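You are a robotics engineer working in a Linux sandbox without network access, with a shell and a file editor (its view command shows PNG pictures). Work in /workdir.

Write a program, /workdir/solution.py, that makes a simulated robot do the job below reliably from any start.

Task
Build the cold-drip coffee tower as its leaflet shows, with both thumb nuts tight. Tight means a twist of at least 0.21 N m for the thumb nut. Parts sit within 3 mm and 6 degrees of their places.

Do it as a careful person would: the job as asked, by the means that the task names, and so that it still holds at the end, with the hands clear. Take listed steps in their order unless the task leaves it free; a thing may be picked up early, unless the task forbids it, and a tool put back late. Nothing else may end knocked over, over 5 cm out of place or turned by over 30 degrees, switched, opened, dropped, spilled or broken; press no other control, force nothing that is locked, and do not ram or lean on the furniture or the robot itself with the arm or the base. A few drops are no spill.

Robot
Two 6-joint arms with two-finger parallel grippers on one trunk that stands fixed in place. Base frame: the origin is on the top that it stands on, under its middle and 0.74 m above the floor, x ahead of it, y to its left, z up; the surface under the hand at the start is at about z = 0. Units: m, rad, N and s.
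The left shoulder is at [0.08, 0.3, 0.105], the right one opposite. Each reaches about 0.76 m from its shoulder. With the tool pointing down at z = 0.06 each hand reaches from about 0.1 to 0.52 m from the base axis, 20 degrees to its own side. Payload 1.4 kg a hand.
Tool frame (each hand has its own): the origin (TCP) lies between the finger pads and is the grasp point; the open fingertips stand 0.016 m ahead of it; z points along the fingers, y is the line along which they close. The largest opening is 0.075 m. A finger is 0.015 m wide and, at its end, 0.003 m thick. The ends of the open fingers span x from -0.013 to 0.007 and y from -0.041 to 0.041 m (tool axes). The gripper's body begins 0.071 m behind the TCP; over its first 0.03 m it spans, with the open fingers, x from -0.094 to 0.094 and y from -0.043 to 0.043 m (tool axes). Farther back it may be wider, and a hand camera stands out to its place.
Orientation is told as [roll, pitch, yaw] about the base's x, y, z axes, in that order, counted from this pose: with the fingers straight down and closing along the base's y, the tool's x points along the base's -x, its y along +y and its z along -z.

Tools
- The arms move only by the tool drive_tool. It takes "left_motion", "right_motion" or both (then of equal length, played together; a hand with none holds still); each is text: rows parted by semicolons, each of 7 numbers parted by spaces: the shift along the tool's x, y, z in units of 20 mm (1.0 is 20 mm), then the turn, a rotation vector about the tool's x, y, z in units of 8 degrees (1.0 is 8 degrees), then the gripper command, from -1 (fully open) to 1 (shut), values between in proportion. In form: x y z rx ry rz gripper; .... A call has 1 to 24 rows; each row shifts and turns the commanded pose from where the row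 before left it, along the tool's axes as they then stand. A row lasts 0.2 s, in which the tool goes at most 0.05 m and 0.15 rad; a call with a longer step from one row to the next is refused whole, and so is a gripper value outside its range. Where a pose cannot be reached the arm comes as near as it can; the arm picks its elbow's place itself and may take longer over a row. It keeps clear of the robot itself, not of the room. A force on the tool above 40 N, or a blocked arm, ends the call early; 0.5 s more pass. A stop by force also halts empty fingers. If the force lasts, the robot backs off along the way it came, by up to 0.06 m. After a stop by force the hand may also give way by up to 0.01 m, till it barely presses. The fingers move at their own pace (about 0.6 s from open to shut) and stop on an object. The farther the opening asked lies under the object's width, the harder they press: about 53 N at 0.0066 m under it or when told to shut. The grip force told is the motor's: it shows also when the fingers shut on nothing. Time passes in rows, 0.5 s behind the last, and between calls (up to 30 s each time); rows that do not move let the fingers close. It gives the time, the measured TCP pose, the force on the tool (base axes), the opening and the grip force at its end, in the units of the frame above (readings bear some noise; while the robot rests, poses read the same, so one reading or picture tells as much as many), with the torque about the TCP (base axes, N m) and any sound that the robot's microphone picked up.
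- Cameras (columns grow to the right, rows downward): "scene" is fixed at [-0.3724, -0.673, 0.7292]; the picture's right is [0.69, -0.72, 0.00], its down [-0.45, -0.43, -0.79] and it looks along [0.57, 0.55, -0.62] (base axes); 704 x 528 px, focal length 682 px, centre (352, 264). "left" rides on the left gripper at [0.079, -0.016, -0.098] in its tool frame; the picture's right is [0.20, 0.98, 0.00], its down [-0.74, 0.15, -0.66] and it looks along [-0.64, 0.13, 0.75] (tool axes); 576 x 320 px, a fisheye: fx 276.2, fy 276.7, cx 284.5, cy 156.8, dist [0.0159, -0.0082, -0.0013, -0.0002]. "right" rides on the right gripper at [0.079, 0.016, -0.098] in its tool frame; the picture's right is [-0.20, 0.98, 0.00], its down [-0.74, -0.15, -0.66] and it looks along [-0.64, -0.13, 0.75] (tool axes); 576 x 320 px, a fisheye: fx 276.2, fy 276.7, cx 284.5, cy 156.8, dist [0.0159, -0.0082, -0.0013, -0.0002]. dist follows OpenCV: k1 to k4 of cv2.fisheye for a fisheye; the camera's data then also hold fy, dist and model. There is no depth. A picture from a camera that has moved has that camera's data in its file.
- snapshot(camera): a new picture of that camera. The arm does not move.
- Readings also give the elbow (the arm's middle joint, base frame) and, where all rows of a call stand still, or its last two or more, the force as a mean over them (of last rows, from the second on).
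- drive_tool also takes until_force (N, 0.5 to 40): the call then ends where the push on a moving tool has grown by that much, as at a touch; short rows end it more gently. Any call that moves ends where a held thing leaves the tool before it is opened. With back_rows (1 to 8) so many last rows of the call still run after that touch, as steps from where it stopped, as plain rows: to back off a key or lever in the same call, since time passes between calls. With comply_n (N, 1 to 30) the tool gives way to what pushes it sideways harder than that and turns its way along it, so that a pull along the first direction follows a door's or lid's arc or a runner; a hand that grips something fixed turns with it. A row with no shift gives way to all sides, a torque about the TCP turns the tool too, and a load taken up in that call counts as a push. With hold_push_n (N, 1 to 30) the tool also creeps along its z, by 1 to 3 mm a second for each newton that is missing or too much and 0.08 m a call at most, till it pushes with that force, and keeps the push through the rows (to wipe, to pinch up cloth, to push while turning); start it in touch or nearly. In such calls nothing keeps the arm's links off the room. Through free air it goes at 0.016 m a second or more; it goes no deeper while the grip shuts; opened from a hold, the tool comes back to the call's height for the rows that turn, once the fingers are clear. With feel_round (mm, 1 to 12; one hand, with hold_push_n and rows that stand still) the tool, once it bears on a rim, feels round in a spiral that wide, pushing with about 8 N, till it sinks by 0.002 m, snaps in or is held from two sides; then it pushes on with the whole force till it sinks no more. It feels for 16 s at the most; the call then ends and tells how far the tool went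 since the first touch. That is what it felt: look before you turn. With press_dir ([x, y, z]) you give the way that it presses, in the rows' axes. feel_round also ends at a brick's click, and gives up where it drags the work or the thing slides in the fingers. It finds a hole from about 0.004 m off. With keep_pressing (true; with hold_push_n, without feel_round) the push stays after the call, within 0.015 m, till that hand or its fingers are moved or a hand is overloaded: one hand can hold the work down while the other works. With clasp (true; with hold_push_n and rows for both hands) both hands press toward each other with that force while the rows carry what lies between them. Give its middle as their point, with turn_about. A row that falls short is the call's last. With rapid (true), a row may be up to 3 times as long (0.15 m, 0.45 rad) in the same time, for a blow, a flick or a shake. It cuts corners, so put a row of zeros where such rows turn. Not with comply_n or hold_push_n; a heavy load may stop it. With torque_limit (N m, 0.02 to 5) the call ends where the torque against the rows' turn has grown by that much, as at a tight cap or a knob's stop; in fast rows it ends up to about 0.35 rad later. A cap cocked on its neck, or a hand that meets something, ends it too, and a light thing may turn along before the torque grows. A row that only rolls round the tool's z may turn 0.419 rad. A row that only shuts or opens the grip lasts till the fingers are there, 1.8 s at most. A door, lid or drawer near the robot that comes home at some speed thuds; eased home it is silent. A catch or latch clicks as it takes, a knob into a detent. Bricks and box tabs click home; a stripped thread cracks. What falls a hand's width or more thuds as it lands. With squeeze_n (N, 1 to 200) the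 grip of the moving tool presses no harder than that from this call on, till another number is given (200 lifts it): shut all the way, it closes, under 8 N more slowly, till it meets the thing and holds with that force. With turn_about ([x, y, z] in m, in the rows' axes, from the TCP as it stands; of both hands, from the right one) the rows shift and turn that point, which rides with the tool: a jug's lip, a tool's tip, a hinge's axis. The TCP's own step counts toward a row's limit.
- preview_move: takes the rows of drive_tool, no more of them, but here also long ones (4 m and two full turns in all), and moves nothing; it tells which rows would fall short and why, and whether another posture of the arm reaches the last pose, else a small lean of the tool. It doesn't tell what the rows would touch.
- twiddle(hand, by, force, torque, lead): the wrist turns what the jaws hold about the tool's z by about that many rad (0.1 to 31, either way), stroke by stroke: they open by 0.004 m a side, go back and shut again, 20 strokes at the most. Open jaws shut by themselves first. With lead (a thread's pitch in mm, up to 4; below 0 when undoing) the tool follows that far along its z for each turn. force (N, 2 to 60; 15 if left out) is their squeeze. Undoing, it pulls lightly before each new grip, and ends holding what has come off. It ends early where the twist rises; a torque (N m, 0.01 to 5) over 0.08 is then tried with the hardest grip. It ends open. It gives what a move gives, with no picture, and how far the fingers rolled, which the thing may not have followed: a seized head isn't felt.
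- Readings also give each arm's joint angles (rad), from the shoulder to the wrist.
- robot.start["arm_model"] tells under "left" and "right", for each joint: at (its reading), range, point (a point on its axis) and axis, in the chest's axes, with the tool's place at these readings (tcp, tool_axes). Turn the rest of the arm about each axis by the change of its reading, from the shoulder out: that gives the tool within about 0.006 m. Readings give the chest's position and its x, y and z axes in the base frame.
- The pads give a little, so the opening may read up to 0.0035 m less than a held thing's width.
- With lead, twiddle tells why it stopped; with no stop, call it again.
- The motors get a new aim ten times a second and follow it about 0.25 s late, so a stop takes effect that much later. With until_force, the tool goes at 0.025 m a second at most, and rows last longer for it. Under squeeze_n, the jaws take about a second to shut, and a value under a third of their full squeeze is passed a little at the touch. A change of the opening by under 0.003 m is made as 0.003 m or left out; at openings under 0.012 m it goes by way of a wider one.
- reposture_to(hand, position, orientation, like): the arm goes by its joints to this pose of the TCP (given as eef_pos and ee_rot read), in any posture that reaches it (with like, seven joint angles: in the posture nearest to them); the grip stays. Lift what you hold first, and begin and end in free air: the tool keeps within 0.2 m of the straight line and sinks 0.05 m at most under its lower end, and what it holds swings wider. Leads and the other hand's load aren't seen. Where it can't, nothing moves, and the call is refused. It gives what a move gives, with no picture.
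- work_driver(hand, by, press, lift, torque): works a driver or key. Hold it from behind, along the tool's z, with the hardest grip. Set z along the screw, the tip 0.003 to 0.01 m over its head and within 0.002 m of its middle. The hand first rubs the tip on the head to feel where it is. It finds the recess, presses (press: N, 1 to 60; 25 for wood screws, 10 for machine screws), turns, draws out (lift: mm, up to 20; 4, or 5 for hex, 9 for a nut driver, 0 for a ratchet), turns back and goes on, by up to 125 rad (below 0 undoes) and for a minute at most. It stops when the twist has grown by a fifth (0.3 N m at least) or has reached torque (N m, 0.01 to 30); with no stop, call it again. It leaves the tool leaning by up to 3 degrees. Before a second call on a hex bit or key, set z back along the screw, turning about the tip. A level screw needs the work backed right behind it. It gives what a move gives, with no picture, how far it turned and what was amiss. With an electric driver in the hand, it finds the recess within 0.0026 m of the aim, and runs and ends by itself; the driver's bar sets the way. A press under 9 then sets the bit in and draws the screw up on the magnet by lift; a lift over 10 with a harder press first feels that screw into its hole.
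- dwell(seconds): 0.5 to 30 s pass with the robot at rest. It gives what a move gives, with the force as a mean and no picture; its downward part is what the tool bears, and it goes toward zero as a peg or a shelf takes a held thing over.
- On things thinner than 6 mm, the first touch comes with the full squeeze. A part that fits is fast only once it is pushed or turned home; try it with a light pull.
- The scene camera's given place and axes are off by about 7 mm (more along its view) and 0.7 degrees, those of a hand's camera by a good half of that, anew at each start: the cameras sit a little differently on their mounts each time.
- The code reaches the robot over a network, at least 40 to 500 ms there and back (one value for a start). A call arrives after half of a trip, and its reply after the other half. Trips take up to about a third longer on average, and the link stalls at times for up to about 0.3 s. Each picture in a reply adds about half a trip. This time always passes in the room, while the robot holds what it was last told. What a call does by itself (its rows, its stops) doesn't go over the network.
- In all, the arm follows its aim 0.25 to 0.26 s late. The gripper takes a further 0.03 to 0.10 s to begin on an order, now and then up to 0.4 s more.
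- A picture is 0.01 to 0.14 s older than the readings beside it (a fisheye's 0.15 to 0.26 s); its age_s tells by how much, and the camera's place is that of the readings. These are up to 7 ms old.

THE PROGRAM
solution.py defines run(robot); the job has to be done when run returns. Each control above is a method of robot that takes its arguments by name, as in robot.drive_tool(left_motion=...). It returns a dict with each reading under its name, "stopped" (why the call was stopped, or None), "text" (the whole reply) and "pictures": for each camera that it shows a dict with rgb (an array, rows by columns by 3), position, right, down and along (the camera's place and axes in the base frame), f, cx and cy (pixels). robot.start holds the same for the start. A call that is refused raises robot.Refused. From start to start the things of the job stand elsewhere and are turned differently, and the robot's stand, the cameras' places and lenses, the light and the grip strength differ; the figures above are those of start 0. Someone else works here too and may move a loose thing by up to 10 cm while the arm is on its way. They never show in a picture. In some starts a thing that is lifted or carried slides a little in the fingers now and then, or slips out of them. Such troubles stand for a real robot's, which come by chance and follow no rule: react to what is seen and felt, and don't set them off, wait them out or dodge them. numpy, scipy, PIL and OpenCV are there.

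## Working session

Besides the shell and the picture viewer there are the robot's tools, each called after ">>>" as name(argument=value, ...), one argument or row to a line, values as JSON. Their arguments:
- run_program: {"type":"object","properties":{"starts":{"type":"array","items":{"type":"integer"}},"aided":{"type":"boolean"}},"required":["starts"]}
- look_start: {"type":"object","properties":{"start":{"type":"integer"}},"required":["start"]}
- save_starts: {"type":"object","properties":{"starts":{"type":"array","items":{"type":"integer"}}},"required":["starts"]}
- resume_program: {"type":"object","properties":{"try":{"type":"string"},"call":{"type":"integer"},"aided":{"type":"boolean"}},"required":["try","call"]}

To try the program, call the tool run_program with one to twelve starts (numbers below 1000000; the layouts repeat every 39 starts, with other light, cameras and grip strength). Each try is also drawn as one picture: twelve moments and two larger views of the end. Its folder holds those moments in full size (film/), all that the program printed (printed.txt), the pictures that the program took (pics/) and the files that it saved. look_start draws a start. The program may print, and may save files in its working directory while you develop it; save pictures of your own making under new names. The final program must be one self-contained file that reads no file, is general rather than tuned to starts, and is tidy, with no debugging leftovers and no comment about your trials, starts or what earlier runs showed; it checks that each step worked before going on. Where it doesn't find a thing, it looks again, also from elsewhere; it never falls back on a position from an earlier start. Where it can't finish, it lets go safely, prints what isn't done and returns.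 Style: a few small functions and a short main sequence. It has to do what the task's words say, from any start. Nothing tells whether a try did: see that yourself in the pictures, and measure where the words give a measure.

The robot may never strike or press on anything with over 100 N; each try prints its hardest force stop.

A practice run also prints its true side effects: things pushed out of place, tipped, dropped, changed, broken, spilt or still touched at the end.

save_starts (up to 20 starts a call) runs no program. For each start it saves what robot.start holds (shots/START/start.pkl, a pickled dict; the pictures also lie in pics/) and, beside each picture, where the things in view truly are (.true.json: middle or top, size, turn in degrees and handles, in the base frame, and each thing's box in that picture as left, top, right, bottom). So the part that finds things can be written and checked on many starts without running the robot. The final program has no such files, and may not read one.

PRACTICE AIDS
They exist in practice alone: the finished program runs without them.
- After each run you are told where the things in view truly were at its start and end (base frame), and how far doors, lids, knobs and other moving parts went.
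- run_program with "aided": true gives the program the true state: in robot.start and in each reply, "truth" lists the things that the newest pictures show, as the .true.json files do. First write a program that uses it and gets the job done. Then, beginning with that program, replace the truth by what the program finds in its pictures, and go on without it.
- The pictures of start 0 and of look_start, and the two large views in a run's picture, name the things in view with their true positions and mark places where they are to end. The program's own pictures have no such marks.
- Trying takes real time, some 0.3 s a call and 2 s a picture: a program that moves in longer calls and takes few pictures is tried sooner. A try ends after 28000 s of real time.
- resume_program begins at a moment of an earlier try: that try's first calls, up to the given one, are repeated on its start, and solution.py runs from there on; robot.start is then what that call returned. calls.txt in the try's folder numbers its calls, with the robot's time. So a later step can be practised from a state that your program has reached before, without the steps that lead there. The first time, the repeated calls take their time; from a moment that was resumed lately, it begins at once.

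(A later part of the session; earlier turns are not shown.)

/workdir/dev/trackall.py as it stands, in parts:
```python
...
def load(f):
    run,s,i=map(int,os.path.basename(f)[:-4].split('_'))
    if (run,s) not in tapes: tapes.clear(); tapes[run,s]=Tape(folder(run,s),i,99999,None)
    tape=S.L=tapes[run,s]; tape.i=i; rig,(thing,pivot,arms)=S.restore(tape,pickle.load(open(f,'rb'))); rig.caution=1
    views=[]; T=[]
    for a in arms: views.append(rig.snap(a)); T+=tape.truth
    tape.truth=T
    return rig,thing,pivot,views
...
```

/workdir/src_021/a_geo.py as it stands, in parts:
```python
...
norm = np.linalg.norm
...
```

>>> run_program(
  starts=[158,159,160,162,189,191,194,178,180,157,165],
  aided=true,
)

```text
start 158: the program ran to its end; ended at 2018 s after 1033 calls; force stops 0; side effects: none; picture: runs/021_start158/film.png
truly, at the start (base frame, m): tower base middle [0.258, -0.079, 0.12], turned 57.0 degrees; coffee carafe middle [0.454, -0.044, 0.043], turned -154.0 degrees; spacer tube middle [0.235, -0.28, 0.05], turned -90.0 degrees; spacer tube middle [0.3, -0.28, 0.05], turned -90.0 degrees; spacer tube middle [0.235, -0.34, 0.05], turned -90.0 degrees; spacer tube middle [0.3, -0.34, 0.05], turned -90.0 degrees; tower shelf middle [0.175, 0.185, 0.015], turned 96.0 degrees; tower shelf middle [0.32, 0.15, 0.015], turned -90.0 degrees; grounds cylinder middle [0.437, 0.091, 0.037], turned -176.0 degrees; coffee strainer middle [0.41, 0.308, 0.033], turned 46.0 degrees; water flask middle [0.307, -0.227, 0.039], turned -112.0 degrees; flask lid middle [0.248, -0.479, 0.025], turned 84.0 degrees; thumb nut middle [0.437, -0.13, 0.017], turned 27.0 degrees; thumb nut middle [0.426, -0.487, 0.017], turned 6.0 degrees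; blue work board middle [0.335, -0.11, 0.016], turned -90.0 degrees; coffee tower leaflet middle [0.603, 0.17, 0.133], turned -90.0 degrees
truly, at the end (base frame, m): tower base middle [0.258, -0.079, 0.12], turned 56.0 degrees; coffee carafe middle [0.258, -0.079, 0.069], turned 74.0 degrees; spacer tube middle [0.217, -0.141, 0.076], turned -73.0 degrees; spacer tube middle [0.3, -0.017, 0.076], turned -154.0 degrees; spacer tube middle [0.3, -0.016, 0.166], turned 12.0 degrees; spacer tube middle [0.217, -0.142, 0.166], turned -77.0 degrees; tower shelf middle [0.258, -0.078, 0.121], turned 56.0 degrees; tower shelf middle [0.258, -0.078, 0.211], turned -124.0 degrees; grounds cylinder middle [0.258, -0.077, 0.137], turned 158.0 degrees; coffee strainer middle [0.258, -0.078, 0.153], turned -24.0 degrees; water flask middle [0.258, -0.078, 0.234], turned 43.0 degrees; flask lid middle [0.258, -0.079, 0.281], turned -146.0 degrees; thumb nut middle [0.3, -0.016, 0.223], turned 23.0 degrees; thumb nut middle [0.217, -0.141, 0.223], turned 7.0 degrees
Setback at the shelf: stopped in row 6 (right hand): the held thing left the tool; the commanded pose is now the measured one.
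The tower is built.

start 159: the program ran to its end; ended at 1879 s after 1043 calls; force stops 0; side effects: none; picture: runs/021_start159/film.png
truly, at the start (base frame, m): tower base middle [0.3, 0.19, 0.12], turned -90.0 degrees; spacer tube middle [0.235, 0.02, 0.05], turned -90.0 degrees; spacer tube middle [0.235, -0.04, 0.05], turned -90.0 degrees; spacer tube middle [0.3, -0.04, 0.05], turned -90.0 degrees; tower shelf middle [0.159, 0.513, 0.013], turned 124.0 degrees; tower shelf middle [0.32, 0.45, 0.015], turned -90.0 degrees; grounds cylinder middle [0.46, 0.296, 0.037], turned 8.0 degrees; coffee strainer middle [0.37, 0.636, 0.029], turned -115.0 degrees; water flask middle [0.431, 0.167, 0.05], turned 88.0 degrees; flask lid middle [0.359, -0.134, 0.025], turned 100.0 degrees; thumb nut middle [0.357, -0.199, 0.017], turned -103.0 degrees; thumb nut middle [0.195, 0.022, 0.017], turned -112.0 degrees; blue work board middle [0.335, 0.19, 0.016], turned -90.0 degrees; coffee tower leaflet middle [0.603, 0.47, 0.133], turned -90.0 degrees
truly, at the end (base frame, m): tower base middle [0.301, 0.191, 0.12], turned -91.0 degrees; coffee carafe middle [0.3, 0.191, 0.069], turned 84.0 degrees; spacer tube middle [0.3, 0.116, 0.166], turned -91.0 degrees; spacer tube middle [0.301, 0.266, 0.166], turned -98.0 degrees; spacer tube middle [0.301, 0.116, 0.076], turned -118.0 degrees; spacer tube middle [0.302, 0.266, 0.076], turned -147.0 degrees; tower shelf middle [0.301, 0.191, 0.121], turned 90.0 degrees; tower shelf middle [0.301, 0.191, 0.211], turned -91.0 degrees; grounds cylinder middle [0.301, 0.19, 0.137], turned -16.0 degrees; coffee strainer middle [0.299, 0.191, 0.153], turned 165.0 degrees; water flask middle [0.3,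 0.19, 0.234], turned 127.0 degrees; flask lid middle [0.3, 0.191, 0.281], turned 113.0 degrees; thumb nut middle [0.302, 0.266, 0.223], turned -58.0 degrees; thumb nut middle [0.3, 0.116, 0.223], turned -94.0 degrees
Setback at the nut: the nut is not where it was.
The tower is built.

start 160: the program ran to its end; ended at 2906 s after 1455 calls; force stops 0; side effects: none; picture: runs/021_start160/film.png
truly, at the start (base frame, m): tower base middle [0.432, -0.162, 0.12], turned -23.0 degrees; coffee carafe middle [0.231, -0.135, 0.043], turned 9.0 degrees; spacer tube middle [0.235, -0.28, 0.05], turned -90.0 degrees; spacer tube middle [0.3, -0.28, 0.05], turned -90.0 degrees; spacer tube middle [0.235, -0.34, 0.05], turned -90.0 degrees; spacer tube middle [0.3, -0.34, 0.05], turned -90.0 degrees; tower shelf middle [0.192, 0.111, 0.015], turned 94.0 degrees; tower shelf middle [0.32, 0.15, 0.015], turned -90.0 degrees; grounds cylinder middle [0.171, -0.042, 0.037], turned -99.0 degrees; coffee strainer middle [0.462, 0.246, 0.033], turned -144.0 degrees; water flask middle [0.559, -0.475, 0.029], turned -93.0 degrees; flask lid middle [0.265, -0.504, 0.025], turned -133.0 degrees; thumb nut middle [0.199, -0.382, 0.017], turned 149.0 degrees; thumb nut middle [0.41, -0.406, 0.017], turned -45.0 degrees; blue work board middle [0.335, -0.11, 0.016], turned -90.0 degrees; coffee tower leaflet middle [0.603, 0.17, 0.133], turned -90.0 degrees
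truly, at the end (base frame, m): tower base middle [0.492, -0.139, 0.12], turned -65.0 degrees; coffee carafe middle [0.492, -0.139, 0.069], turned -17.0 degrees; spacer tube middle [0.46, -0.072, 0.076], turned -62.0 degrees; spacer tube middle [0.525, -0.207, 0.076], turned 7.0 degrees; spacer tube middle [0.524, -0.208, 0.166], turned -10.0 degrees; spacer tube middle [0.46, -0.072, 0.166], turned 22.0 degrees; tower shelf middle [0.492, -0.139, 0.121], turned -65.0 degrees; tower shelf middle [0.492, -0.14, 0.211], turned -65.0 degrees; grounds cylinder middle [0.492, -0.138, 0.137], turned 162.0 degrees; coffee strainer middle [0.491, -0.139, 0.153], turned -171.0 degrees; water flask middle [0.408, -0.452, 0.039], turned -46.0 degrees; flask lid middle [0.265, -0.504, 0.025], turned -133.0 degrees; thumb nut middle [0.524, -0.207, 0.223], turned 81.0 degrees; thumb nut middle [0.46, -0.072, 0.223], turned -56.0 degrees; blue work board middle [0.335, -0.11, 0.016], turned -90.0 degrees
Setback at the tube: the base is not where it was.
Setback at the shelf: the shelf is not where it was.
Setback at the shelf: the shelf is not where it was.
Setback at the shelf: the shelf is not where it was.
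Setback at the shelf: the shelf is not where it was.
Setback at the shelf: the shelf is not where it was.
Setback at the shelf: the shelf is not where it was.
CRASH

start 162: the program ran to its end; ended at 1708 s after 1045 calls; force stops 0; side effects: none; picture: runs/021_start162/film.png
truly, at the start (base frame, m): tower base middle [0.387, 0.178, 0.12], turned -50.0 degrees; coffee carafe middle [0.231, 0.246, 0.043], turned -97.0 degrees; spacer tube middle [0.235, 0.02, 0.05], turned -90.0 degrees; spacer tube middle [0.3, 0.02, 0.05], turned -90.0 degrees; spacer tube middle [0.235, -0.04, 0.05], turned -90.0 degrees; spacer tube middle [0.3, -0.04, 0.05], turned -90.0 degrees; tower shelf middle [0.205, 0.492, 0.015], turned 107.0 degrees; tower shelf middle [0.361, 0.586, 0.015], turned 96.0 degrees; grounds cylinder middle [0.426, 0.388, 0.037], turned 120.0 degrees; coffee strainer middle [0.468, 0.557, 0.033], turned -170.0 degrees; water flask middle [0.393, -0.11, 0.039], turned -175.0 degrees; flask lid middle [0.159, -0.077, 0.022], turned -69.0 degrees; thumb nut middle [0.185, 0.087, 0.017], turned 175.0 degrees; thumb nut middle [0.473, -0.155, 0.017], turned -49.0 degrees; blue work board middle [0.335, 0.19, 0.016], turned -90.0 degrees; coffee tower leaflet middle [0.603, 0.47, 0.133], turned -90.0 degrees
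truly, at the end (base frame, m): tower base middle [0.387, 0.179, 0.12], turned -51.0 degrees; coffee carafe middle [0.386, 0.178, 0.069], turned 18.0 degrees; spacer tube middle [0.435, 0.12, 0.076], turned -101.0 degrees; spacer tube middle [0.34, 0.236, 0.166], turned -54.0 degrees; spacer tube middle [0.34, 0.236, 0.076], turned -157.0 degrees; spacer tube middle [0.435, 0.121, 0.166], turned 3.0 degrees; tower shelf middle [0.386, 0.179, 0.121], turned -51.0 degrees; tower shelf middle [0.387, 0.178, 0.211], turned -51.0 degrees; grounds cylinder middle [0.387, 0.178, 0.137], turned 85.0 degrees; coffee strainer middle [0.387, 0.178, 0.153], turned 122.0 degrees; water flask middle [0.388, 0.179, 0.234], turned 0.0 degrees; flask lid middle [0.388, 0.178, 0.281], turned -6.0 degrees; thumb nut middle [0.34, 0.237, 0.223], turned 167.0 degrees; thumb nut middle [0.435, 0.121, 0.223], turned -78.0 degrees
The tower is built.

start 189: the program ran to its end; ended at 2254 s after 1133 calls; force stops 0; side effects: none; picture: runs/021_start189/film.png
truly, at the start (base frame, m): tower base middle [0.321, -0.042, 0.12], turned -172.0 degrees; coffee carafe middle [0.151, -0.114, 0.039], turned 71.0 degrees; spacer tube middle [0.235, -0.28, 0.05], turned -90.0 degrees; spacer tube middle [0.3, -0.28, 0.05], turned -90.0 degrees; spacer tube middle [0.235, -0.34, 0.05], turned -90.0 degrees; spacer tube middle [0.3, -0.34, 0.05], turned -90.0 degrees; tower shelf middle [0.193, 0.19, 0.015], turned -67.0 degrees; tower shelf middle [0.32, 0.15, 0.015], turned -90.0 degrees; grounds cylinder middle [0.419, -0.166, 0.037], turned -178.0 degrees; coffee strainer middle [0.441, 0.239, 0.033], turned 24.0 degrees; water flask middle [0.496, -0.277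, 0.05], turned 40.0 degrees; flask lid middle [0.403, -0.478, 0.025], turned 92.0 degrees; thumb nut middle [0.189, -0.491, 0.017], turned -155.0 degrees; thumb nut middle [0.497, -0.376, 0.017], turned -32.0 degrees; blue work board middle [0.335, -0.11, 0.016], turned -90.0 degrees; coffee tower leaflet middle [0.603, 0.17, 0.133], turned -90.0 degrees
truly, at the end (base frame, m): tower base middle [0.403, 0.018, 0.12], turned 125.0 degrees; coffee carafe middle [0.308, -0.14, 0.039], turned -108.0 degrees; spacer tube middle [0.36, 0.079, 0.076], turned -69.0 degrees; spacer tube middle [0.359, 0.079, 0.166], turned -115.0 degrees; spacer tube middle [0.446, -0.043, 0.076], turned -51.0 degrees; spacer tube middle [0.446, -0.043, 0.166], turned -106.0 degrees; tower shelf middle [0.403, 0.018, 0.121], turned -55.0 degrees; tower shelf middle [0.402, 0.018, 0.211], turned -55.0 degrees; grounds cylinder middle [0.403, 0.019, 0.137], turned -96.0 degrees; coffee strainer middle [0.402, 0.018, 0.153], turned 36.0 degrees; water flask middle [0.404, 0.018, 0.234], turned 9.0 degrees; flask lid middle [0.403, 0.018, 0.281], turned 69.0 degrees; thumb nut middle [0.446, -0.043, 0.223], turned -29.0 degrees; thumb nut middle [0.359, 0.08, 0.223], turned 5.0 degrees
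Setback at the tube: the base is not where it was.
Setback at the tube: the tube is not where it was.
Setback at the shelf: the base is not where it was.
Not done: carafe.

start 191: the program ran to its end; ended at 1836 s after 1085 calls; force stops 0; side effects: none; picture: runs/021_start191/film.png
truly, at the start (base frame, m): tower base middle [0.294, -0.113, 0.12], turned -90.0 degrees; coffee carafe middle [0.402, 0.022, 0.043], turned 79.0 degrees; spacer tube middle [0.228, -0.283, 0.05], turned -90.0 degrees; spacer tube middle [0.293, -0.283, 0.05], turned -90.0 degrees; spacer tube middle [0.228, -0.343, 0.05], turned -90.0 degrees; spacer tube middle [0.293, -0.343, 0.05], turned -90.0 degrees; tower shelf middle [0.216, 0.147, 0.015], turned -90.0 degrees; tower shelf middle [0.316, 0.146, 0.015], turned -90.0 degrees; grounds cylinder middle [0.267, 0.288, 0.037], turned 97.0 degrees; coffee strainer middle [0.427, 0.209, 0.033], turned -171.0 degrees; water flask middle [0.418, -0.441, 0.05], turned 109.0 degrees; flask lid middle [0.482, -0.248, 0.025], turned 88.0 degrees; thumb nut middle [0.173, -0.167, 0.017], turned 170.0 degrees; thumb nut middle [0.415, -0.166, 0.017], turned 152.0 degrees; blue work board middle [0.329, -0.114, 0.016], turned -90.0 degrees; coffee tower leaflet middle [0.603, 0.17, 0.133], turned -90.0 degrees
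truly, at the end (base frame, m): tower base middle [0.294, -0.113, 0.12], turned -91.0 degrees; coffee carafe middle [0.294, -0.112, 0.069], turned 158.0 degrees; spacer tube middle [0.293, -0.189, 0.076], turned -81.0 degrees; spacer tube middle [0.295, -0.039, 0.076], turned -59.0 degrees; spacer tube middle [0.295, -0.038, 0.166], turned -12.0 degrees; spacer tube middle [0.293, -0.188, 0.166], turned 30.0 degrees; tower shelf middle [0.295, -0.113, 0.211], turned -91.0 degrees; tower shelf middle [0.294, -0.114, 0.121], turned -91.0 degrees; grounds cylinder middle [0.293, -0.112, 0.137], turned -35.0 degrees; coffee strainer middle [0.293, -0.113, 0.153], turned 124.0 degrees; water flask middle [0.294, -0.113, 0.234], turned 165.0 degrees; flask lid middle [0.294, -0.112, 0.281], turned 98.0 degrees; thumb nut middle [0.295, -0.038, 0.223], turned -132.0 degrees; thumb nut middle [0.293, -0.188, 0.223], turned 106.0 degrees
The tower is built.

start 194: the program ran to its end; ended at 2210 s after 1243 calls; force stops 0; side effects: none; picture: runs/021_start194/film.png
truly, at the start (base frame, m): tower base middle [0.3, 0.09, 0.12], turned -90.0 degrees; coffee carafe middle [0.419, 0.086, 0.043], turned -3.0 degrees; spacer tube middle [0.235, -0.08, 0.05], turned -90.0 degrees; spacer tube middle [0.3, -0.08, 0.05], turned -90.0 degrees; spacer tube middle [0.235, -0.14, 0.05], turned -90.0 degrees; spacer tube middle [0.3, -0.14, 0.05], turned -90.0 degrees; tower shelf middle [0.184, 0.431, 0.015], turned 74.0 degrees; tower shelf middle [0.378, 0.373, 0.015], turned 2.0 degrees; grounds cylinder middle [0.399, 0.19, 0.037], turned 89.0 degrees; coffee strainer middle [0.455, 0.499, 0.033], turned -90.0 degrees; water flask middle [0.479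, -0.252, 0.05], turned 127.0 degrees; flask lid middle [0.16, -0.039, 0.022], turned 31.0 degrees; thumb nut middle [0.184, 0.104, 0.017], turned 137.0 degrees; thumb nut middle [0.338, -0.278, 0.017], turned 40.0 degrees; coffee tower leaflet middle [0.603, 0.37, 0.133], turned -90.0 degrees; blue work board middle [0.335, 0.09, 0.016], turned -90.0 degrees
truly, at the end (base frame, m): tower base middle [0.3, 0.091, 0.12], turned -90.0 degrees; coffee carafe middle [0.298, 0.091, 0.069], turned -71.0 degrees; spacer tube middle [0.301, 0.165, 0.076], turned -48.0 degrees; spacer tube middle [0.299, 0.016, 0.166], turned -127.0 degrees; spacer tube middle [0.299, 0.015, 0.076], turned -70.0 degrees; spacer tube middle [0.3, 0.166, 0.166], turned -4.0 degrees; tower shelf middle [0.299, 0.09, 0.211], turned -91.0 degrees; tower shelf middle [0.3, 0.091, 0.121], turned -91.0 degrees; grounds cylinder middle [0.301, 0.091, 0.137], turned 59.0 degrees; coffee strainer middle [0.302, 0.09, 0.153], turned -168.0 degrees; water flask middle [0.299, 0.09, 0.234], turned 154.0 degrees; flask lid middle [0.299, 0.091, 0.281], turned 60.0 degrees; thumb nut middle [0.301, 0.166, 0.223], turned 100.0 degrees; thumb nut middle [0.299, 0.016, 0.223], turned -3.0 degrees
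Setback at the carafe: the carafe is not where it was.
Setback at the shelf: stopped in row 10 (left hand): the held thing left the tool; the commanded pose is now the measured one.
Setback at the tube: the nut is not where it was.
Setback at the nut: stopped in row 6 (right hand): the held thing left the tool; the commanded pose is now the measured one.
The tower is built.

start 178: the program ran to its end; ended at 2183 s after 1126 calls; force stops 0; side effects: none; picture: runs/021_start178/film.png
truly, at the start (base frame, m): tower base middle [0.153, 0.072, 0.116], turned 76.0 degrees; coffee carafe middle [0.38, 0.534, 0.04], turned 104.0 degrees; spacer tube middle [0.235, -0.08, 0.05], turned -90.0 degrees; spacer tube middle [0.3, -0.08, 0.05], turned -90.0 degrees; spacer tube middle [0.235, -0.14, 0.05], turned -90.0 degrees; spacer tube middle [0.3, -0.14, 0.05], turned -90.0 degrees; tower shelf middle [0.162, 0.431, 0.014], turned 154.0 degrees; tower shelf middle [0.32, 0.35, 0.015], turned -90.0 degrees; grounds cylinder middle [0.336, 0.189, 0.037], turned -22.0 degrees; coffee strainer middle [0.442, 0.184, 0.033], turned -119.0 degrees; water flask middle [0.488, 0.09, 0.05], turned 164.0 degrees; flask lid middle [0.407, -0.177, 0.025], turned 11.0 degrees; thumb nut middle [0.417, -0.255, 0.017], turned 172.0 degrees; thumb nut middle [0.249, -0.208, 0.017], turned -5.0 degrees; coffee tower leaflet middle [0.603, 0.37, 0.133], turned -90.0 degrees; blue work board middle [0.335, 0.09, 0.016], turned -90.0 degrees
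truly, at the end (base frame, m): tower base middle [0.149, 0.073, 0.116], turned 77.0 degrees; coffee carafe middle [0.155, 0.071, 0.066], turned -13.0 degrees; spacer tube middle [0.16, 0.146, 0.163], turned -138.0 degrees; spacer tube middle [0.126, 0.0, 0.161], turned -154.0 degrees; spacer tube middle [0.138, -0.001, 0.072], turned 46.0 degrees; spacer tube middle [0.171, 0.145, 0.074], turned -143.0 degrees; tower shelf middle [0.137, 0.074, 0.207], turned 77.0 degrees; tower shelf middle [0.148, 0.073, 0.117], turned -103.0 degrees; grounds cylinder middle [0.148, 0.073, 0.133], turned -147.0 degrees; coffee strainer middle [0.144, 0.073, 0.149], turned -169.0 degrees; water flask middle [0.133, 0.075, 0.23], turned -178.0 degrees; flask lid middle [0.127, 0.076, 0.276], turned 36.0 degrees; thumb nut middle [0.152, 0.147, 0.22], turned 129.0 degrees; thumb nut middle [0.119, 0.001, 0.217], turned 129.0 degrees
The tower is built.

start 180: the program ran to its end; ended at 2077 s after 1299 calls; force stops 0; side effects: none; picture: runs/021_start180/film.png
truly, at the start (base frame, m): tower base middle [0.457, -0.159, 0.118], turned -11.0 degrees; coffee carafe middle [0.258, 0.008, 0.043], turned 91.0 degrees; spacer tube middle [0.235, -0.28, 0.05], turned -90.0 degrees; spacer tube middle [0.3, -0.28, 0.05], turned -90.0 degrees; spacer tube middle [0.235, -0.34, 0.05], turned -90.0 degrees; spacer tube middle [0.3, -0.34, 0.05], turned -90.0 degrees; tower shelf middle [0.195, 0.193, 0.015], turned -60.0 degrees; tower shelf middle [0.32, 0.15, 0.015], turned -90.0 degrees; grounds cylinder middle [0.444, -0.013, 0.037], turned -103.0 degrees; coffee strainer middle [0.18, 0.016, 0.033], turned 30.0 degrees; water flask middle [0.101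, -0.456, 0.029], turned 97.0 degrees; flask lid middle [0.38, -0.449, 0.025], turned 34.0 degrees; thumb nut middle [0.487, -0.401, 0.017], turned 114.0 degrees; thumb nut middle [0.34, -0.261, 0.017], turned 177.0 degrees; blue work board middle [0.335, -0.11, 0.016], turned -90.0 degrees; coffee tower leaflet middle [0.603, 0.17, 0.133], turned -90.0 degrees
truly, at the end (base frame, m): tower base middle [0.455, -0.161, 0.118], turned -14.0 degrees; coffee carafe middle [0.453, -0.16, 0.067], turned 21.0 degrees; spacer tube middle [0.53, -0.179, 0.162], turned -25.0 degrees; spacer tube middle [0.381, -0.144, 0.076], turned -23.0 degrees; spacer tube middle [0.384, -0.143, 0.166], turned -4.0 degrees; spacer tube middle [0.527, -0.179, 0.072], turned -6.0 degrees; tower shelf middle [0.458, -0.161, 0.209], turned 166.0 degrees; tower shelf middle [0.454, -0.16, 0.119], turned 166.0 degrees; grounds cylinder middle [0.455, -0.162, 0.135], turned -105.0 degrees; coffee strainer middle [0.457, -0.162, 0.151], turned -18.0 degrees; water flask middle [0.459, -0.161, 0.233], turned -126.0 degrees; flask lid middle [0.46, -0.162, 0.279], turned 54.0 degrees; thumb nut middle [0.531, -0.178, 0.219], turned -152.0 degrees; thumb nut middle [0.385, -0.143, 0.223], turned 121.0 degrees
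Setback at the tube: the tube did not go in.
Setback at the nut: the nut is not between the fingers.
The tower is built.

start 157: the program ran to its end; ended at 2000 s after 1157 calls; force stops 0; side effects: none; picture: runs/021_start157/film.png
truly, at the start (base frame, m): tower base middle [0.236, 0.207, 0.12], turned -12.0 degrees; coffee carafe middle [0.426, 0.106, 0.043], turned 12.0 degrees; spacer tube middle [0.22, 0.015, 0.05], turned -90.0 degrees; spacer tube middle [0.285, 0.014, 0.05], turned -90.0 degrees; spacer tube middle [0.22, -0.045, 0.05], turned -90.0 degrees; spacer tube middle [0.285, -0.046, 0.05], turned -90.0 degrees; tower shelf middle [0.165, 0.534, 0.015], turned 84.0 degrees; tower shelf middle [0.338, 0.457, 0.015], turned 178.0 degrees; grounds cylinder middle [0.188, 0.358, 0.037], turned 56.0 degrees; coffee strainer middle [0.448, 0.571, 0.033], turned -158.0 degrees; water flask middle [0.168, -0.101, 0.05], turned 0.0 degrees; flask lid middle [0.431, -0.068, 0.025], turned 57.0 degrees; thumb nut middle [0.331, -0.158, 0.017], turned -107.0 degrees; thumb nut middle [0.237, -0.101, 0.017], turned 131.0 degrees; blue work board middle [0.321, 0.184, 0.016], turned -90.0 degrees; coffee tower leaflet middle [0.603, 0.47, 0.133], turned -90.0 degrees
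truly, at the end (base frame, m): tower base middle [0.234, 0.207, 0.12], turned -11.0 degrees; coffee carafe middle [0.234, 0.206, 0.069], turned 2.0 degrees; spacer tube middle [0.308, 0.193, 0.166], turned -27.0 degrees; spacer tube middle [0.307, 0.193, 0.076], turned -116.0 degrees; spacer tube middle [0.16, 0.222, 0.166], turned -138.0 degrees; spacer tube middle [0.16, 0.221, 0.076], turned -128.0 degrees; tower shelf middle [0.233, 0.207, 0.121], turned -11.0 degrees; tower shelf middle [0.234, 0.207, 0.211], turned 169.0 degrees; grounds cylinder middle [0.233, 0.208, 0.137], turned 122.0 degrees; coffee strainer middle [0.233, 0.207, 0.153], turned 125.0 degrees; water flask middle [0.234, 0.206, 0.234], turned 74.0 degrees; flask lid middle [0.234, 0.206, 0.281], turned -111.0 degrees; thumb nut middle [0.16, 0.221, 0.223], turned -136.0 degrees; thumb nut middle [0.308, 0.193, 0.223], turned 31.0 degrees
Setback at the grounds: the grounds is not where it was.
The tower is built.

start 165: the program ran to its end; ended at 2111 s after 1049 calls; force stops 0; side effects: none; picture: runs/021_start165/film.png
truly, at the start (base frame, m): tower base middle [0.3, 0.19, 0.12], turned -90.0 degrees; coffee carafe middle [0.444, 0.551, 0.043], turned -61.0 degrees; spacer tube middle [0.235, 0.02, 0.05], turned -90.0 degrees; spacer tube middle [0.3, 0.02, 0.05], turned -90.0 degrees; spacer tube middle [0.235, -0.04, 0.05], turned -90.0 degrees; spacer tube middle [0.3, -0.04, 0.05], turned -90.0 degrees; tower shelf middle [0.162, 0.479, 0.014], turned -138.0 degrees; tower shelf middle [0.32, 0.45, 0.015], turned -90.0 degrees; grounds cylinder middle [0.413, 0.408, 0.037], turned -96.0 degrees; coffee strainer middle [0.434, 0.3, 0.033],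 turned 17.0 degrees; water flask middle [0.173, 0.22, 0.05], turned -89.0 degrees; flask lid middle [0.421, 0.123, 0.025], turned 59.0 degrees; thumb nut middle [0.187, 0.086, 0.017], turned -66.0 degrees; thumb nut middle [0.507, -0.146, 0.012], turned 39.0 degrees; blue work board middle [0.335, 0.19, 0.016], turned -90.0 degrees; coffee tower leaflet middle [0.603, 0.47, 0.133], turned -90.0 degrees
truly, at the end (base frame, m): tower base middle [0.301, 0.191, 0.12], turned -91.0 degrees; coffee carafe middle [0.3, 0.19, 0.069], turned 34.0 degrees; spacer tube middle [0.3, 0.116, 0.076], turned -78.0 degrees; spacer tube middle [0.302, 0.265, 0.166], turned -94.0 degrees; spacer tube middle [0.302, 0.265, 0.076], turned -126.0 degrees; spacer tube middle [0.299, 0.116, 0.166], turned -30.0 degrees; tower shelf middle [0.3, 0.191, 0.211], turned 89.0 degrees; tower shelf middle [0.301, 0.191, 0.121], turned -91.0 degrees; grounds cylinder middle [0.301, 0.191, 0.137], turned 99.0 degrees; coffee strainer middle [0.302, 0.19, 0.153], turned -4.0 degrees; water flask middle [0.301, 0.191, 0.234], turned -135.0 degrees; flask lid middle [0.301, 0.191, 0.281], turned -17.0 degrees; thumb nut middle [0.302, 0.266, 0.223], turned -44.0 degrees; thumb nut middle [0.3, 0.116, 0.223], turned 118.0 degrees
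The tower is built.
```

```bash
cd /workdir; cat dev/lg.sh; for s in 160 189; do echo == $s; grep -E "PRINT|LOSE|STOCK|DONE|RECOVER|REVIEW|#" runs/021_start$s/out.txt 2>/dev/null | cut -c1-330 | head -70; done; ls runs/021_start189 | grep -v '^v0\|^v1' | head -40
```

```text
#!/bin/sh
# lg.sh run start from to
awk -v a=$3 -v b=$4 '{n=substr($1,2)+0} n>=a && n<=b' /workdir/runs/$1_start$2/out.txt | sed 's/ t=[0-9]* r=[0-9]*//; s/np.True_/T/; s/np.False_/F/; s/False/F/g; s/True/T/g; s/[,()]//g; s/  */ /g; s/\[ /[/g; s/; the commanded pose is now the measured one//' | cut -c1-${5:-190}
== 160
[46 t=64 r=407] STOCK lost [] board 0.74? ; leaflet 0.55? ; base 0.71 err[-2.7 -2.1  2.2] tilt 0.1/0 yaw -23.6/-23.0; shelf 0.83 err[-0.7 -1.6  1.5] tilt 0.0/0 yaw 89.7/-90.0; shelf 0.78 err[-0.9 -0.9  1.8] tilt 0.0/0 yaw -86.4/94.0; flask 0.63 err[17.4 -6.   0.5] tilt 86.1/90; grounds 0.63 err[-2.1 -0.7  1.9] tilt 0.0/0; carafe
[84 t=156 r=539] DONE mount carafe setbacks 0 err[-2.7 -2.4  2.1] tilt 0.4/0 [-1.  -1.8 25.6]
[107 t=198 r=594] LOSE base 9.389477969738367 (np.int64(209), np.float64(0.13263152537827042)) err[-65.4 -26.1   2.1] tilt 0.1/0 yaw -23.6/-64.0
[107 t=198 r=594] PRINT Setback at the tube: the base is not where it was. 
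[107 t=198 r=594] RECOVER 1
[133 t=260 r=708] STOCK lost [] board 0.76? ; leaflet 0.39? ; shelf 0.81 err[-0.6 -1.4  1.4] tilt 0.1/0 yaw 89.7/-90.0; shelf 0.78 err[-0.9 -0.6  1.5] tilt 0.1/0 yaw -86.5/94.0; flask 0.60 err[17.4 -5.6  0.6] tilt 87.4/90; grounds 0.59 err[-2.2 -0.4  1.8] tilt 0.6/0; carafe 0.59 err[-3.4 -3.2  2. ] tilt 1.2/0; lid 0.65 err[-4.6 
[161 t=302 r=807] DONE mount tube setbacks 1 err[-1.2 -2.8  1.3] tilt 0.2/0 [-74.3  -0.2  25.5]
[202 t=371 r=946] DONE mount tube setbacks 0 err[-2.  -2.2  1.3] tilt 0.2/0 [74.8  0.5 25.3]
[216 t=400 r=982] LOSE shelf 0.32349979737415824 (np.int64(102), np.float64(0.24595625253282302)) err[-1.7  0.5  1.1] tilt 0.2/0 yaw -86.3/94.0
[216 t=400 r=982] PRINT Setback at the shelf: the shelf is not where it was. 
[216 t=400 r=982] RECOVER 1
[271 t=525 r=1146] STOCK lost [] board 0.74? ; leaflet 0.51? ; shelf 0.82 err[-0.9 -1.   1.1] tilt 0.2/0 yaw 89.7/-90.0; flask 0.64 err[17.2 -5.5  0.9] tilt 87.4/90; grounds 0.58 err[-2.5 -0.4  1.9] tilt 0.5/0; carafe 0.61 err[-2.7 -2.5  1.7] tilt 0.7/0; lid 0.63 err[-4.3 -1.3  2.6] tilt 0.1/0; strainer 0.62 err[-0.2 -1.9  0.3] 
[281 t=556 r=1179] LOSE shelf 1.2346387896753863 (np.int64(117), np.float64(0.23456701512905767)) err[-2.   0.4  1. ] tilt 0.1/0 yaw -86.4/94.0
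[281 t=556 r=1179] PRINT Setback at the shelf: the shelf is not where it was. 
[281 t=556 r=1179] RECOVER 2
[338 t=685 r=1349] STOCK lost [] board 0.68? ; leaflet 0.50? ; shelf 0.80 err[-0.8 -1.   1.2] tilt 0.2/0 yaw 89.7/-90.0; flask 0.58 err[17.3 -5.3  0.8] tilt 87.4/90; grounds 0.61 err[-2.2 -0.4  2. ] tilt 0.5/0; carafe 0.54 err[-2.6 -2.3  1.6] tilt 0.7/0; lid 0.65 err[-4.4 -1.4  2.4] tilt 0.0/0; strainer 0.62 err[-0.3 -1.8  0.2] 
[349 t=719 r=1386] LOSE shelf 0 (np.int64(111), np.float64(0.26701823568520916)) err[-1.8  0.1  1.1] tilt 0.1/0 yaw -86.2/94.0
[349 t=719 r=1386] PRINT Setback at the shelf: the shelf is not where it was. 
[349 t=719 r=1386] RECOVER 3
[401 t=842 r=1527] STOCK lost [] board 0.74? ; leaflet 0.52? ; shelf 0.83 err[-0.7 -1.   1.2] tilt 0.2/0 yaw 89.6/-90.0; flask 0.58 err[17.3 -5.3  0.9] tilt 87.3/90; grounds 0.60 err[-2.2 -0.6  1.9] tilt 0.4/0; carafe 0.59 err[-2.6 -2.6  1.7] tilt 0.6/0; lid 0.68 err[-4.3 -1.4  2.4] tilt 0.0/0; strainer 0.63 err[-0.4 -1.7  0.1] 
[416 t=879 r=1567] LOSE shelf 4.4645592378733046 (np.int64(111), np.float64(0.1941930095265837)) err[-1.6  0.2  1.3] tilt 0.1/0 yaw -86.3/94.0
[416 t=879 r=1567] PRINT Setback at the shelf: the shelf is not where it was. 
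[416 t=879 r=1567] RECOVER 4
[470 t=1004 r=1720] STOCK lost [] board 0.71? ; leaflet 0.52? ; shelf 0.81 err[-0.7 -1.1  1.2] tilt 0.2/0 yaw 89.7/-90.0; flask 0.63 err[17.3 -5.3  0.9] tilt 87.2/90; grounds 0.62 err[-2.2 -0.7  2. ] tilt 0.5/0; carafe 0.59 err[-2.8 -2.6  1.7] tilt 0.7/0; lid 0.66 err[-4.2 -1.1  2.5] tilt 0.0/0; strainer 0.64 err[-0.5 -1.8  0.1]
[482 t=1037 r=1752] LOSE shelf 5.456607187265381 (np.int64(117), np.float64(0.18179241015918274)) err[-1.7 -0.1  1.2] tilt 0.2/0 yaw -86.2/94.0
[482 t=1037 r=1752] PRINT Setback at the shelf: the shelf is not where it was. 
[482 t=1037 r=1752] RECOVER 5
[539 t=1167 r=1889] STOCK lost [] board 0.68? ; leaflet 0.56? ; shelf 0.81 err[-0.5 -1.1  1.2] tilt 0.2/0 yaw 89.6/-90.0; flask 0.62 err[17.3 -5.3  0.6] tilt 87.1/90; grounds 0.57 err[-2.2 -0.7  2. ] tilt 0.5/0; carafe 0.60 err[-2.6 -2.4  1.6] tilt 0.7/0; lid 0.61 err[-4.2 -1.1  2.4] tilt 0.1/0; strainer 0.64 err[-0.3 -1.7  0.1]
[549 t=1198 r=1923] LOSE shelf 3.882381972459199 (np.int64(116), np.float64(0.20147022534426)) err[-1.6  0.2  1.3] tilt 0.1/0 yaw -86.4/94.0
[549 t=1198 r=1923] PRINT Setback at the shelf: the shelf is not where it was. 
[549 t=1198 r=1923] RECOVER 6
[609 t=1332 r=2081] STOCK lost [] board 0.70? ; leaflet 0.53? ; shelf 0.82 err[-0.6 -1.3  1.3] tilt 0.2/0 yaw 89.6/-90.0; flask 0.59 err[17.2 -5.3  0.5] tilt 87.1/90; grounds 0.60 err[-2.3 -0.9  2. ] tilt 0.5/0; carafe 0.61 err[-2.6 -2.5  1.4] tilt 0.7/0; lid 0.64 err[-4.2 -1.3  2.3] tilt 0.2/0; strainer 0.64 err[-0.4 -1.9  0.2]
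[688 t=1463 r=2312] DONE mount shelf setbacks 6 err[-1.2 -2.1  0.9] tilt 0.4/0 yaw 116.2/-64.0 [  0.1   0.3 105.6]
[734 t=1540 r=2455] DONE mount grounds setbacks 0 err[-1.  -2.6  0.7] tilt 0.3/0 [-0.9  1.4 99.5]
[780 t=1610 r=2582] DONE mount strainer setbacks 0 err[-1.7 -2.8  0.9] tilt 0.7/0 [ -1.6   0.3 119.9]
[816 t=1670 r=2695] DONE mount tube setbacks 0 err[-1.2 -2.9  0.9] tilt 0.2/0 [-75.2   0.5 115.7]
[853 t=1731 r=2807] DONE mount tube setbacks 0 err[-1.9 -3.4  1.1] tilt 0.4/0 [ 74.7   0.7 115.6]
[875 t=1771 r=2875] RECOVER 1
[917 t=1840 r=2994] DONE mount shelf setbacks 1 err[-1.5 -2.3  1.1] tilt 0.3/0 yaw 116.0/-64.0 [ -0.   -0.  195.8]
[971 t=1938 r=3159] DONE mount nut setbacks 0 err[-0.4 -1.7  1.5] tilt 2.1/0 [-75.    1.2 213.2]
[1168 t=2331 r=4551] DONE screw nut setbacks 0 err[-2.6 -1.8  0.9] tilt 0.3/0 [-74.9   0.5 205.6]
[1192 t=2384 r=4641] RECOVER 1
[1225 t=2444 r=4773] DONE mount nut setbacks 1 err[-1.2 -3.   1.8] tilt 1.1/0 [ 75.7   0.6 213.2]
[1434 t=2858 r=6075] DONE screw nut setbacks 0 err[-1.5 -3.   1.1] tilt 0.4/0 [ 75.5   0.3 205.6]
[1453 t=2895 r=6143] RECOVER 1
== 189
[46 t=63 r=402] STOCK lost [] board 0.76 ; base 0.76 err[-1.8  9.   2.4] tilt 0.1/0 yaw 9.8/-172.0; leaflet 0.58? ; shelf 0.84 err[-7.   9.1  2. ] tilt 0.0/0 yaw -88.5/-90.0; shelf 0.78 err[-8.5  5.7  2.1] tilt 0.0/0 yaw -65.4/-67.0; flask 0.73 err[ 4.8 13.3  1.6] tilt 0.0/0; grounds 0.70 err[ 1.5 11.6  2.6] tilt 0.2/0; lid 0.75
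[80 t=160 r=535] DONE mount carafe setbacks 0 err[-2.2  8.2  2.3] tilt 0.5/0 [-0.8 -0.6 25.5]
[103 t=204 r=606] LOSE base 12.290749779845246 (np.int64(238), np.float64(0.0963656277519344)) err[-72.5 -43.1  -2.7] tilt 0.1/3 yaw 9.9/136.0
[103 t=204 r=606] PRINT Setback at the tube: the base is not where it was. 
[103 t=204 r=606] RECOVER 1
[133 t=274 r=732] LOSE shelf 2.020298006768755 (np.int64(257), np.float64(0.1769316991498205)) err[-18.6 -17.9   2. ] tilt 0.1/0 yaw -88.5/-76.0
[133 t=274 r=741] STOCK lost [] board 0.75 ; leaflet 0.51? ; shelf 0.77 err[-8.   5.8  2. ] tilt 0.0/0 yaw -65.6/-67.0; flask 0.71 err[ 5.1 13.5  1.6] tilt 0.1/0; grounds 0.71 err[ 2.  12.1  2.4] tilt 0.3/0; lid 0.69 err[ 9.6 11.1  2.3] tilt 0.1/0; carafe 0.09 err[109.8 255.1  38.3] tilt 3.6/90; strainer 0.63 err[-8.6 12.3  1. ]
[154 t=314 r=829] DONE mount tube setbacks 1 err[-3.9  9.5  2.5] tilt 3.5/3 [-74.8   0.   25.6]
[188 t=372 r=955] DONE mount tube setbacks 0 err[-2.7 13.4  1.9] tilt 3.2/3 [73.5 -1.4 25.1]
[222 t=432 r=1064] DONE mount shelf setbacks 0 err[-2.1 10.6  1.7] tilt 3.4/3 yaw -43.4/-45.0 [ -0.   -0.5 105.1]
[266 t=500 r=1177] DONE mount grounds setbacks 0 err[-2.3 11.   2. ] tilt 4.2/3 [ 1.6 -0.1 99.6]
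[307 t=562 r=1313] DONE mount strainer setbacks 0 err[-2.2 10.8  2.1] tilt 3.5/3 [  1.4   0.3 120. ]
[319 t=586 r=1341] LOSE tube 2.9520741169710862 (np.int64(127), np.float64(0.21309907353786142)) err[4.1 7.9 2.5] tilt 0.2/0
[319 t=586 r=1341] PRINT Setback at the tube: the tube is not where it was. 
[319 t=586 r=1341] RECOVER 1
[369 t=703 r=1485] STOCK lost [] board 0.74 ; leaflet 0.54? ; shelf 0.72 err[-3.1 10.8  1.8] tilt 3.2/3 yaw -43.0/-45.0; flask 0.70 err[ 4.5 12.5  1.4] tilt 0.2/0; grounds 0.68 err[-3.1 10.9  2.2] tilt 3.2/3; lid 0.68 err[ 9.1 10.3  2.4] tilt 0.1/0; carafe 0.15 err[111.1 254.4  37.6] tilt 3.1/90; strainer 0.61 err[-3.3 11.3  1.1
[418 t=791 r=1647] DONE mount tube setbacks 1 err[-4.   9.8  1.8] tilt 3.3/3 [-75.7   0.3 115.5]
[459 t=853 r=1760] DONE mount tube setbacks 0 err[-1.7 12.3  1.3] tilt 3.3/3 [ 75.3  -0.2 115.4]
[480 t=899 r=1852] LOSE base 5.858835332091658 (np.int64(57), np.float64(0.14721341522646214)) err[-14.2   2.5   6.9] tilt 3.1/0 yaw -43.1/126.0
[480 t=899 r=1852] PRINT Setback at the shelf: the base is not where it was. 
[480 t=899 r=1852] RECOVER 1
[507 t=960 r=1956] STOCK lost [] board 0.78 ; leaflet 0.53? ; shelf 0.71 err[-2.8 10.9  2. ] tilt 0.4/0 yaw -52.5/-55.0; flask 0.69 err[ 4.5 13.1  1.4] tilt 0.2/0; grounds 0.56 err[-3.9 10.2  2.4] tilt 0.3/0; lid 0.70 err[ 9.6 10.7  2.7] tilt 0.5/0; carafe 0.12 err[ 92.9 169.9  31.7] tilt 0.2/90; strainer 0.62 err[-2.7 11.7  1.6
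[547 t=1027 r=2083] DONE mount shelf setbacks 1 err[-2.1  9.8  1.5] tilt 0.4/0 yaw -52.8/-54.0 [  0.1   0.1 195.8]
[604 t=1134 r=2249] DONE mount nut setbacks 0 err[-4.1 10.3  2. ] tilt 1.5/0 [-75.4   0.2 213.5]
[765 t=1492 r=3235] DONE screw nut setbacks 0 err[-4.7 10.4  2. ] tilt 0.2/0 [-75.7   0.2 206.1]
[816 t=1569 r=3375] DONE mount nut setbacks 0 err[-0.9 12.2  1.7] tilt 1.3/0 [ 75.   -0.4 213.5]
[990 t=1929 r=4489] DONE screw nut setbacks 0 err[-1.3 12.2  1.1] tilt 0.8/0 [ 75.   -0.3 205.7]
[1027 t=1986 r=4616] DONE mount flask setbacks 0 err[-3.1 11.6  2.1] tilt 0.2/0 [  0.    1.  185.3]
[1067 t=2054 r=4733] DONE mount lid setbacks 0 err[-3.2 11.3  2.4] tilt 0.4/0 [  0.4  -0.1 256.4]
[1089 t=2135 r=4828] REVIEW None carafe [1.3 0.6 0.3] m29; tube [ 0.2 -0.2  0.9] m0; tube [ 0.7 -0.4  0.8] m0; shelf [-0.   0.2  0.2] m0; grounds [2.3 1.2 0.6] m0; strainer [ 1.8 -0.9  0.6] m0; tube [-0.2 -0.3  0.8] m0; tube [ 0.6 -0.3  0.7] m0; shelf [-0.5 -0.1  0.6] m0; nut [-0.6  0.2 -7.2] m0; nut [ 0.4  0.  -7.2] m0; flask [
[1131 t=2247 r=4994] REVIEW None carafe [1.3 1.3 0.1] m22; tube [ 0.4 -0.4  0.9] m0; tube [ 0.7 -0.4  0.7] m0; shelf [0.1 0.3 0.2] m0; grounds [0.  1.2 0.7] m0; strainer [-0.4 -1.2  0.5] m0; tube [-0.3 -0.2  0.7] m0; tube [ 0.6 -0.4  0.7] m0; shelf [-0.3  0.1  0.6] m0; nut [-0.8  0.2 -7.3] m0; nut [ 0.6  0.1 -7.1] m0; flask [0.1
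[1133 t=2254 r=5001] PRINT Not done: carafe. 
calls.txt
ck_0.pkl
ck_1.pkl
ck_10.pkl
ck_11.pkl
ck_12.pkl
ck_13.pkl
ck_14.pkl
ck_15.pkl
ck_2.pkl
ck_3.pkl
ck_4.pkl
ck_5.pkl
ck_6.pkl
ck_7.pkl
ck_8.pkl
ck_9.pkl
film
film.png
log.pkl
out.txt
pics
printed.txt
s_left.png
s_right.png
s_scene.png
solution.py
```

```bash
cd /workdir; export OMP_NUM_THREADS=1 OPENBLAS_NUM_THREADS=1; python3 dev/errs.py 021 | cut -c1-260
```

```text
tart157  cara 1.0/0 grou 1.4/0 stra 1.0/0 flas 1.0/0 lid 1.0/0 | base tilt 0 0 jumps []
tart158  cara 0.0/0 grou 2.0/0 stra 1.0/0 flas 1.0/0 lid 0.0/0 | base tilt 0 0 jumps []
tart159  cara 1.0/0 grou 1.0/0 stra 2.0/0 flas 1.4/0 lid 1.0/0 | base tilt 0 0 jumps []
tart160  cara 0.0/0 grou 1.0/0 stra 1.0/0 flas 324.1/90 lid 429.8/0 | base tilt 0 0 jumps [(85, 67, -41.0), (644, 3, 0.0), (647, 3, 0.0)]
tart162  cara 1.4/0 grou 1.0/0 stra 1.0/0 flas 1.0/0 lid 1.4/0 | base tilt 0 0 jumps []
tart165  cara 1.4/0 grou 0.0/0 stra 1.4/0 flas 0.0/0 lid 0.0/0 | base tilt 0 0 jumps []
tart178  cara 1.6/8 grou 1.3/9 stra 0.4/8 flas 1.4/8 lid 2.0/8 | base tilt 8 8 jumps []
tart180  cara 1.4/2 grou 1.8/2 stra 2.3/2 flas 0.3/2 lid 1.1/2 | base tilt 2 2 jumps [(721, 2, -2.0)]
tart189  cara 184.4/90 grou 1.0/0 stra 1.0/0 flas 1.0/0 lid 0.0/0 | base tilt 0 0 jumps [(81, 88, 308.0), (182, 3, 0.0), (185, 3, 0.0), (473, 5, 0.0), (475, 19, -9.0)]
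tart191  cara 1.0/0 grou 1.4/0 stra 1.0/0 flas 0.0/0 lid 1.0/0 | base tilt 0 0 jumps []
tart194  cara 2.0/0 grou 1.0/0 stra 2.2/0 flas 1.4/0 lid 1.0/0 | base tilt 0 0 jumps []
```

```bash
cd /workdir; export OMP_NUM_THREADS=1 OPENBLAS_NUM_THREADS=1; cat > dev/tr.py <<'E'
# tr.py run start name... : changes of true poses
import sys,pickle,numpy as np,glob
log=pickle.load(open('/workdir/runs/%s_start%s/log.pkl'%tuple(sys.argv[1:3]),'rb'))
for n in sys.argv[3:]:
    last=[]
    for i,e in enumerate(log):
        for t in e[2].get('truth') or []:
            if n in t['name']:
                c=np.r_[t['centre'],t['tilt']/1e3]
                if all(np.linalg.norm(c-l)>.003 for l in last[-4:]): print(n,i,e[0],t['centre'],t['yaw'],t['tilt']); last.append(c)
E
python3 dev/tr.py 021 189 carafe base | head -40; sh dev/lg.sh 021 189 60 135 250
```

```text
carafe 0 start [0.151, -0.114, 0.039] 71.0 15
carafe 59 drive_tool [0.152, -0.117, 0.07] 72.0 15
carafe 61 drive_tool [0.309, 0.033, 0.207] -9.0 28
carafe 62 drive_tool [0.321, -0.042, 0.09] -15.0 0
carafe 68 drive_tool [0.322, -0.043, 0.076] -15.0 0
carafe 74 drive_tool [0.32, -0.042, 0.069] -14.0 0
carafe 81 drive_tool [0.277, -0.232, 0.038] 72.0 90
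carafe 391 drive_tool [0.308, -0.141, 0.039] -108.0 90
base 0 start [0.321, -0.042, 0.12] -172.0 0
base 81 drive_tool [0.392, 0.01, 0.125] 136.0 3
base 182 drive_tool [0.389, 0.009, 0.125] 135.0 3
base 475 drive_tool [0.403, 0.018, 0.12] 126.0 0
[60] look r carafe 186/0.73 err[-0.8 4.6 2. ] tilt 14.9/15
[60] held off plan [-1.5 -0.0 -0.2 -0.1 0.5 0.0]
[60] ENTER carafe drop 0.0
[67] look rl carafe 200/0.71 err[-1.8 9.1 1.9] tilt 0.6/1 | at [-0.6 -1.7 44. ] lean [0.6 0.2] | base 520/0.73 err[-1.8 8.6 2.4] tilt 0.1/0 yaw 9.8/-172.0
[68] slide miss [0.2 -0.2 -0.7] F [4.1 3.6 0.0]
[68] creep 0 miss [[0.0 -0.1 1.3]]
[70] look rl carafe 194/0.74 err[-2.1 9. 2.3] tilt 0.3/0 | at [0.4 -0.7 32.5] lean [0.4 -0.1] | base 512/0.73 err[-1.9 8.6 2.3] tilt 0.1/0 yaw 9.8/-172.0
[71] creep 1 miss [[-0.4 0.4 0.3]]
[73] look rl carafe 199/0.73 err[-1.2 9. 2.2] tilt 0.1/0 | at [-0.5 0.3 31.4] lean [0.1 0.2] | base 522/0.74 err[-1.8 8.6 2.3] tilt 0.1/0 yaw 9.8/-172.0
[73] creep 0 miss [[-0.5 0.3 0.4]]
[74] slide miss [-0.5 0.3 1.5] F [3.6 5.6 2.8]
[76] look rl carafe 147/0.76 err[-1.2 8.5 2.5] tilt 0.7/0 | at [-0.7 -0.6 25.8] lean [-0. 1.] | base 552/0.75 err[-1.4 8.4 2.2] tilt 0.2/0 yaw 9.8/-172.0
[76] ENTERED T
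[76] RELEASE off [0.7 0.6 0.8 1.0 0.0 0.0]
[77] grip r 75.0 -> 74.7 0.0
[80] look lr carafe 188/0.76 err[-2.2 8.2 2.3] tilt 0.5/0 | at [-0.8 -0.6 25.5] lean [0.3 0.4] | base 491/0.72 err[-1.6 8.6 2.2] tilt 0.1/0 yaw 9.8/-172.0
[80] DONE mount carafe setbacks 0 err[-2.2 8.2 2.3] tilt 0.5/0 [-0.8 -0.6 25.5]
[80] CHECKPOINT 1 cpu 68 MB 319
[80] TAKE tube left cost 2.6 at [-4.4894 3.767 66.6294] t 65
[83] grip r 4.0 -> 3.1 0.1
[84] grip l 38.0 -> 38.4 0.0
[86] look l tube 0/0.00 err[4.2 6.4 2.8] tilt 0.1/0
[88] look l tube 38/0.52 err[4.4 6.4 2.4] tilt 0.1/0
[89] slide miss [-0.5 0.8 -0.7] F [-0.3 6.5 0.1]
[89] creep 0 miss [[-0.5 0.8 -0.7]]
[90] look l tube 40/0.48 err[4.4 6.5 2.5] tilt 0.1/0
[91] slide miss [-0. 1.4 -3.1] F [-2.3 6.3 0.0]
[95] creep 4 miss [[-2.4 -0.6 0.1]]
[96] look l tube 79/0.71 err[4.5 6.2 2.4] tilt 0.1/0
[97] grip l 0.0 -> 16.6 52.4
[98] slide miss [0.2 3.4 -7.3] F [-0.4 -0.7 -3.0]
[99] look l tube 42/0.73 err[4.4 7. 2.1] tilt 1.5/1
[99] held off plan [0.1 0.1 0.1 -0.1 -0.3 0.1]
[99] ENTER tube drop 0.0
[103] look lr tube 120/0.72 err[-1. 6.4 3.5] tilt 0.7/0 | at [-77.3 -0.7 233.6] lean [0.1 -0.6] | base 238/0.10 err[-72.5 -43.1 -2.7] tilt 0.1/3 yaw 9.9/136.0 MISS base 12 238/0.10 MISS carafe 5 46/0.14
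[103] LOSE base 12.290749779845246 np.int64238 np.float640.0963656277519344 err[-72.5 -43.1 -2.7] tilt 0.1/3 yaw 9.9/136.0
[103] PRINT Setback at the tube: the base is not where it was. 
[103] RECOVER 1
[133] LOSE shelf 2.020298006768755 np.int64257 np.float640.1769316991498205 err[-18.6 -17.9 2. ] tilt 0.1/0 yaw -88.5/-76.0
[133] STOCK lost [] board 0.75 ; leaflet 0.51? ; shelf 0.77 err[-8. 5.8 2. ] tilt 0.0/0 yaw -65.6/-67.0; flask 0.71 err[5.1 13.5 1.6] tilt 0.1/0; grounds 0.71 err[2. 12.1 2.4] tilt 0.3/0; lid 0.69 err[9.6 11.1 2.3] tilt 0.1/0; carafe 0.09 err[109.8 2
[133] ENTER tube drop 0.0
```

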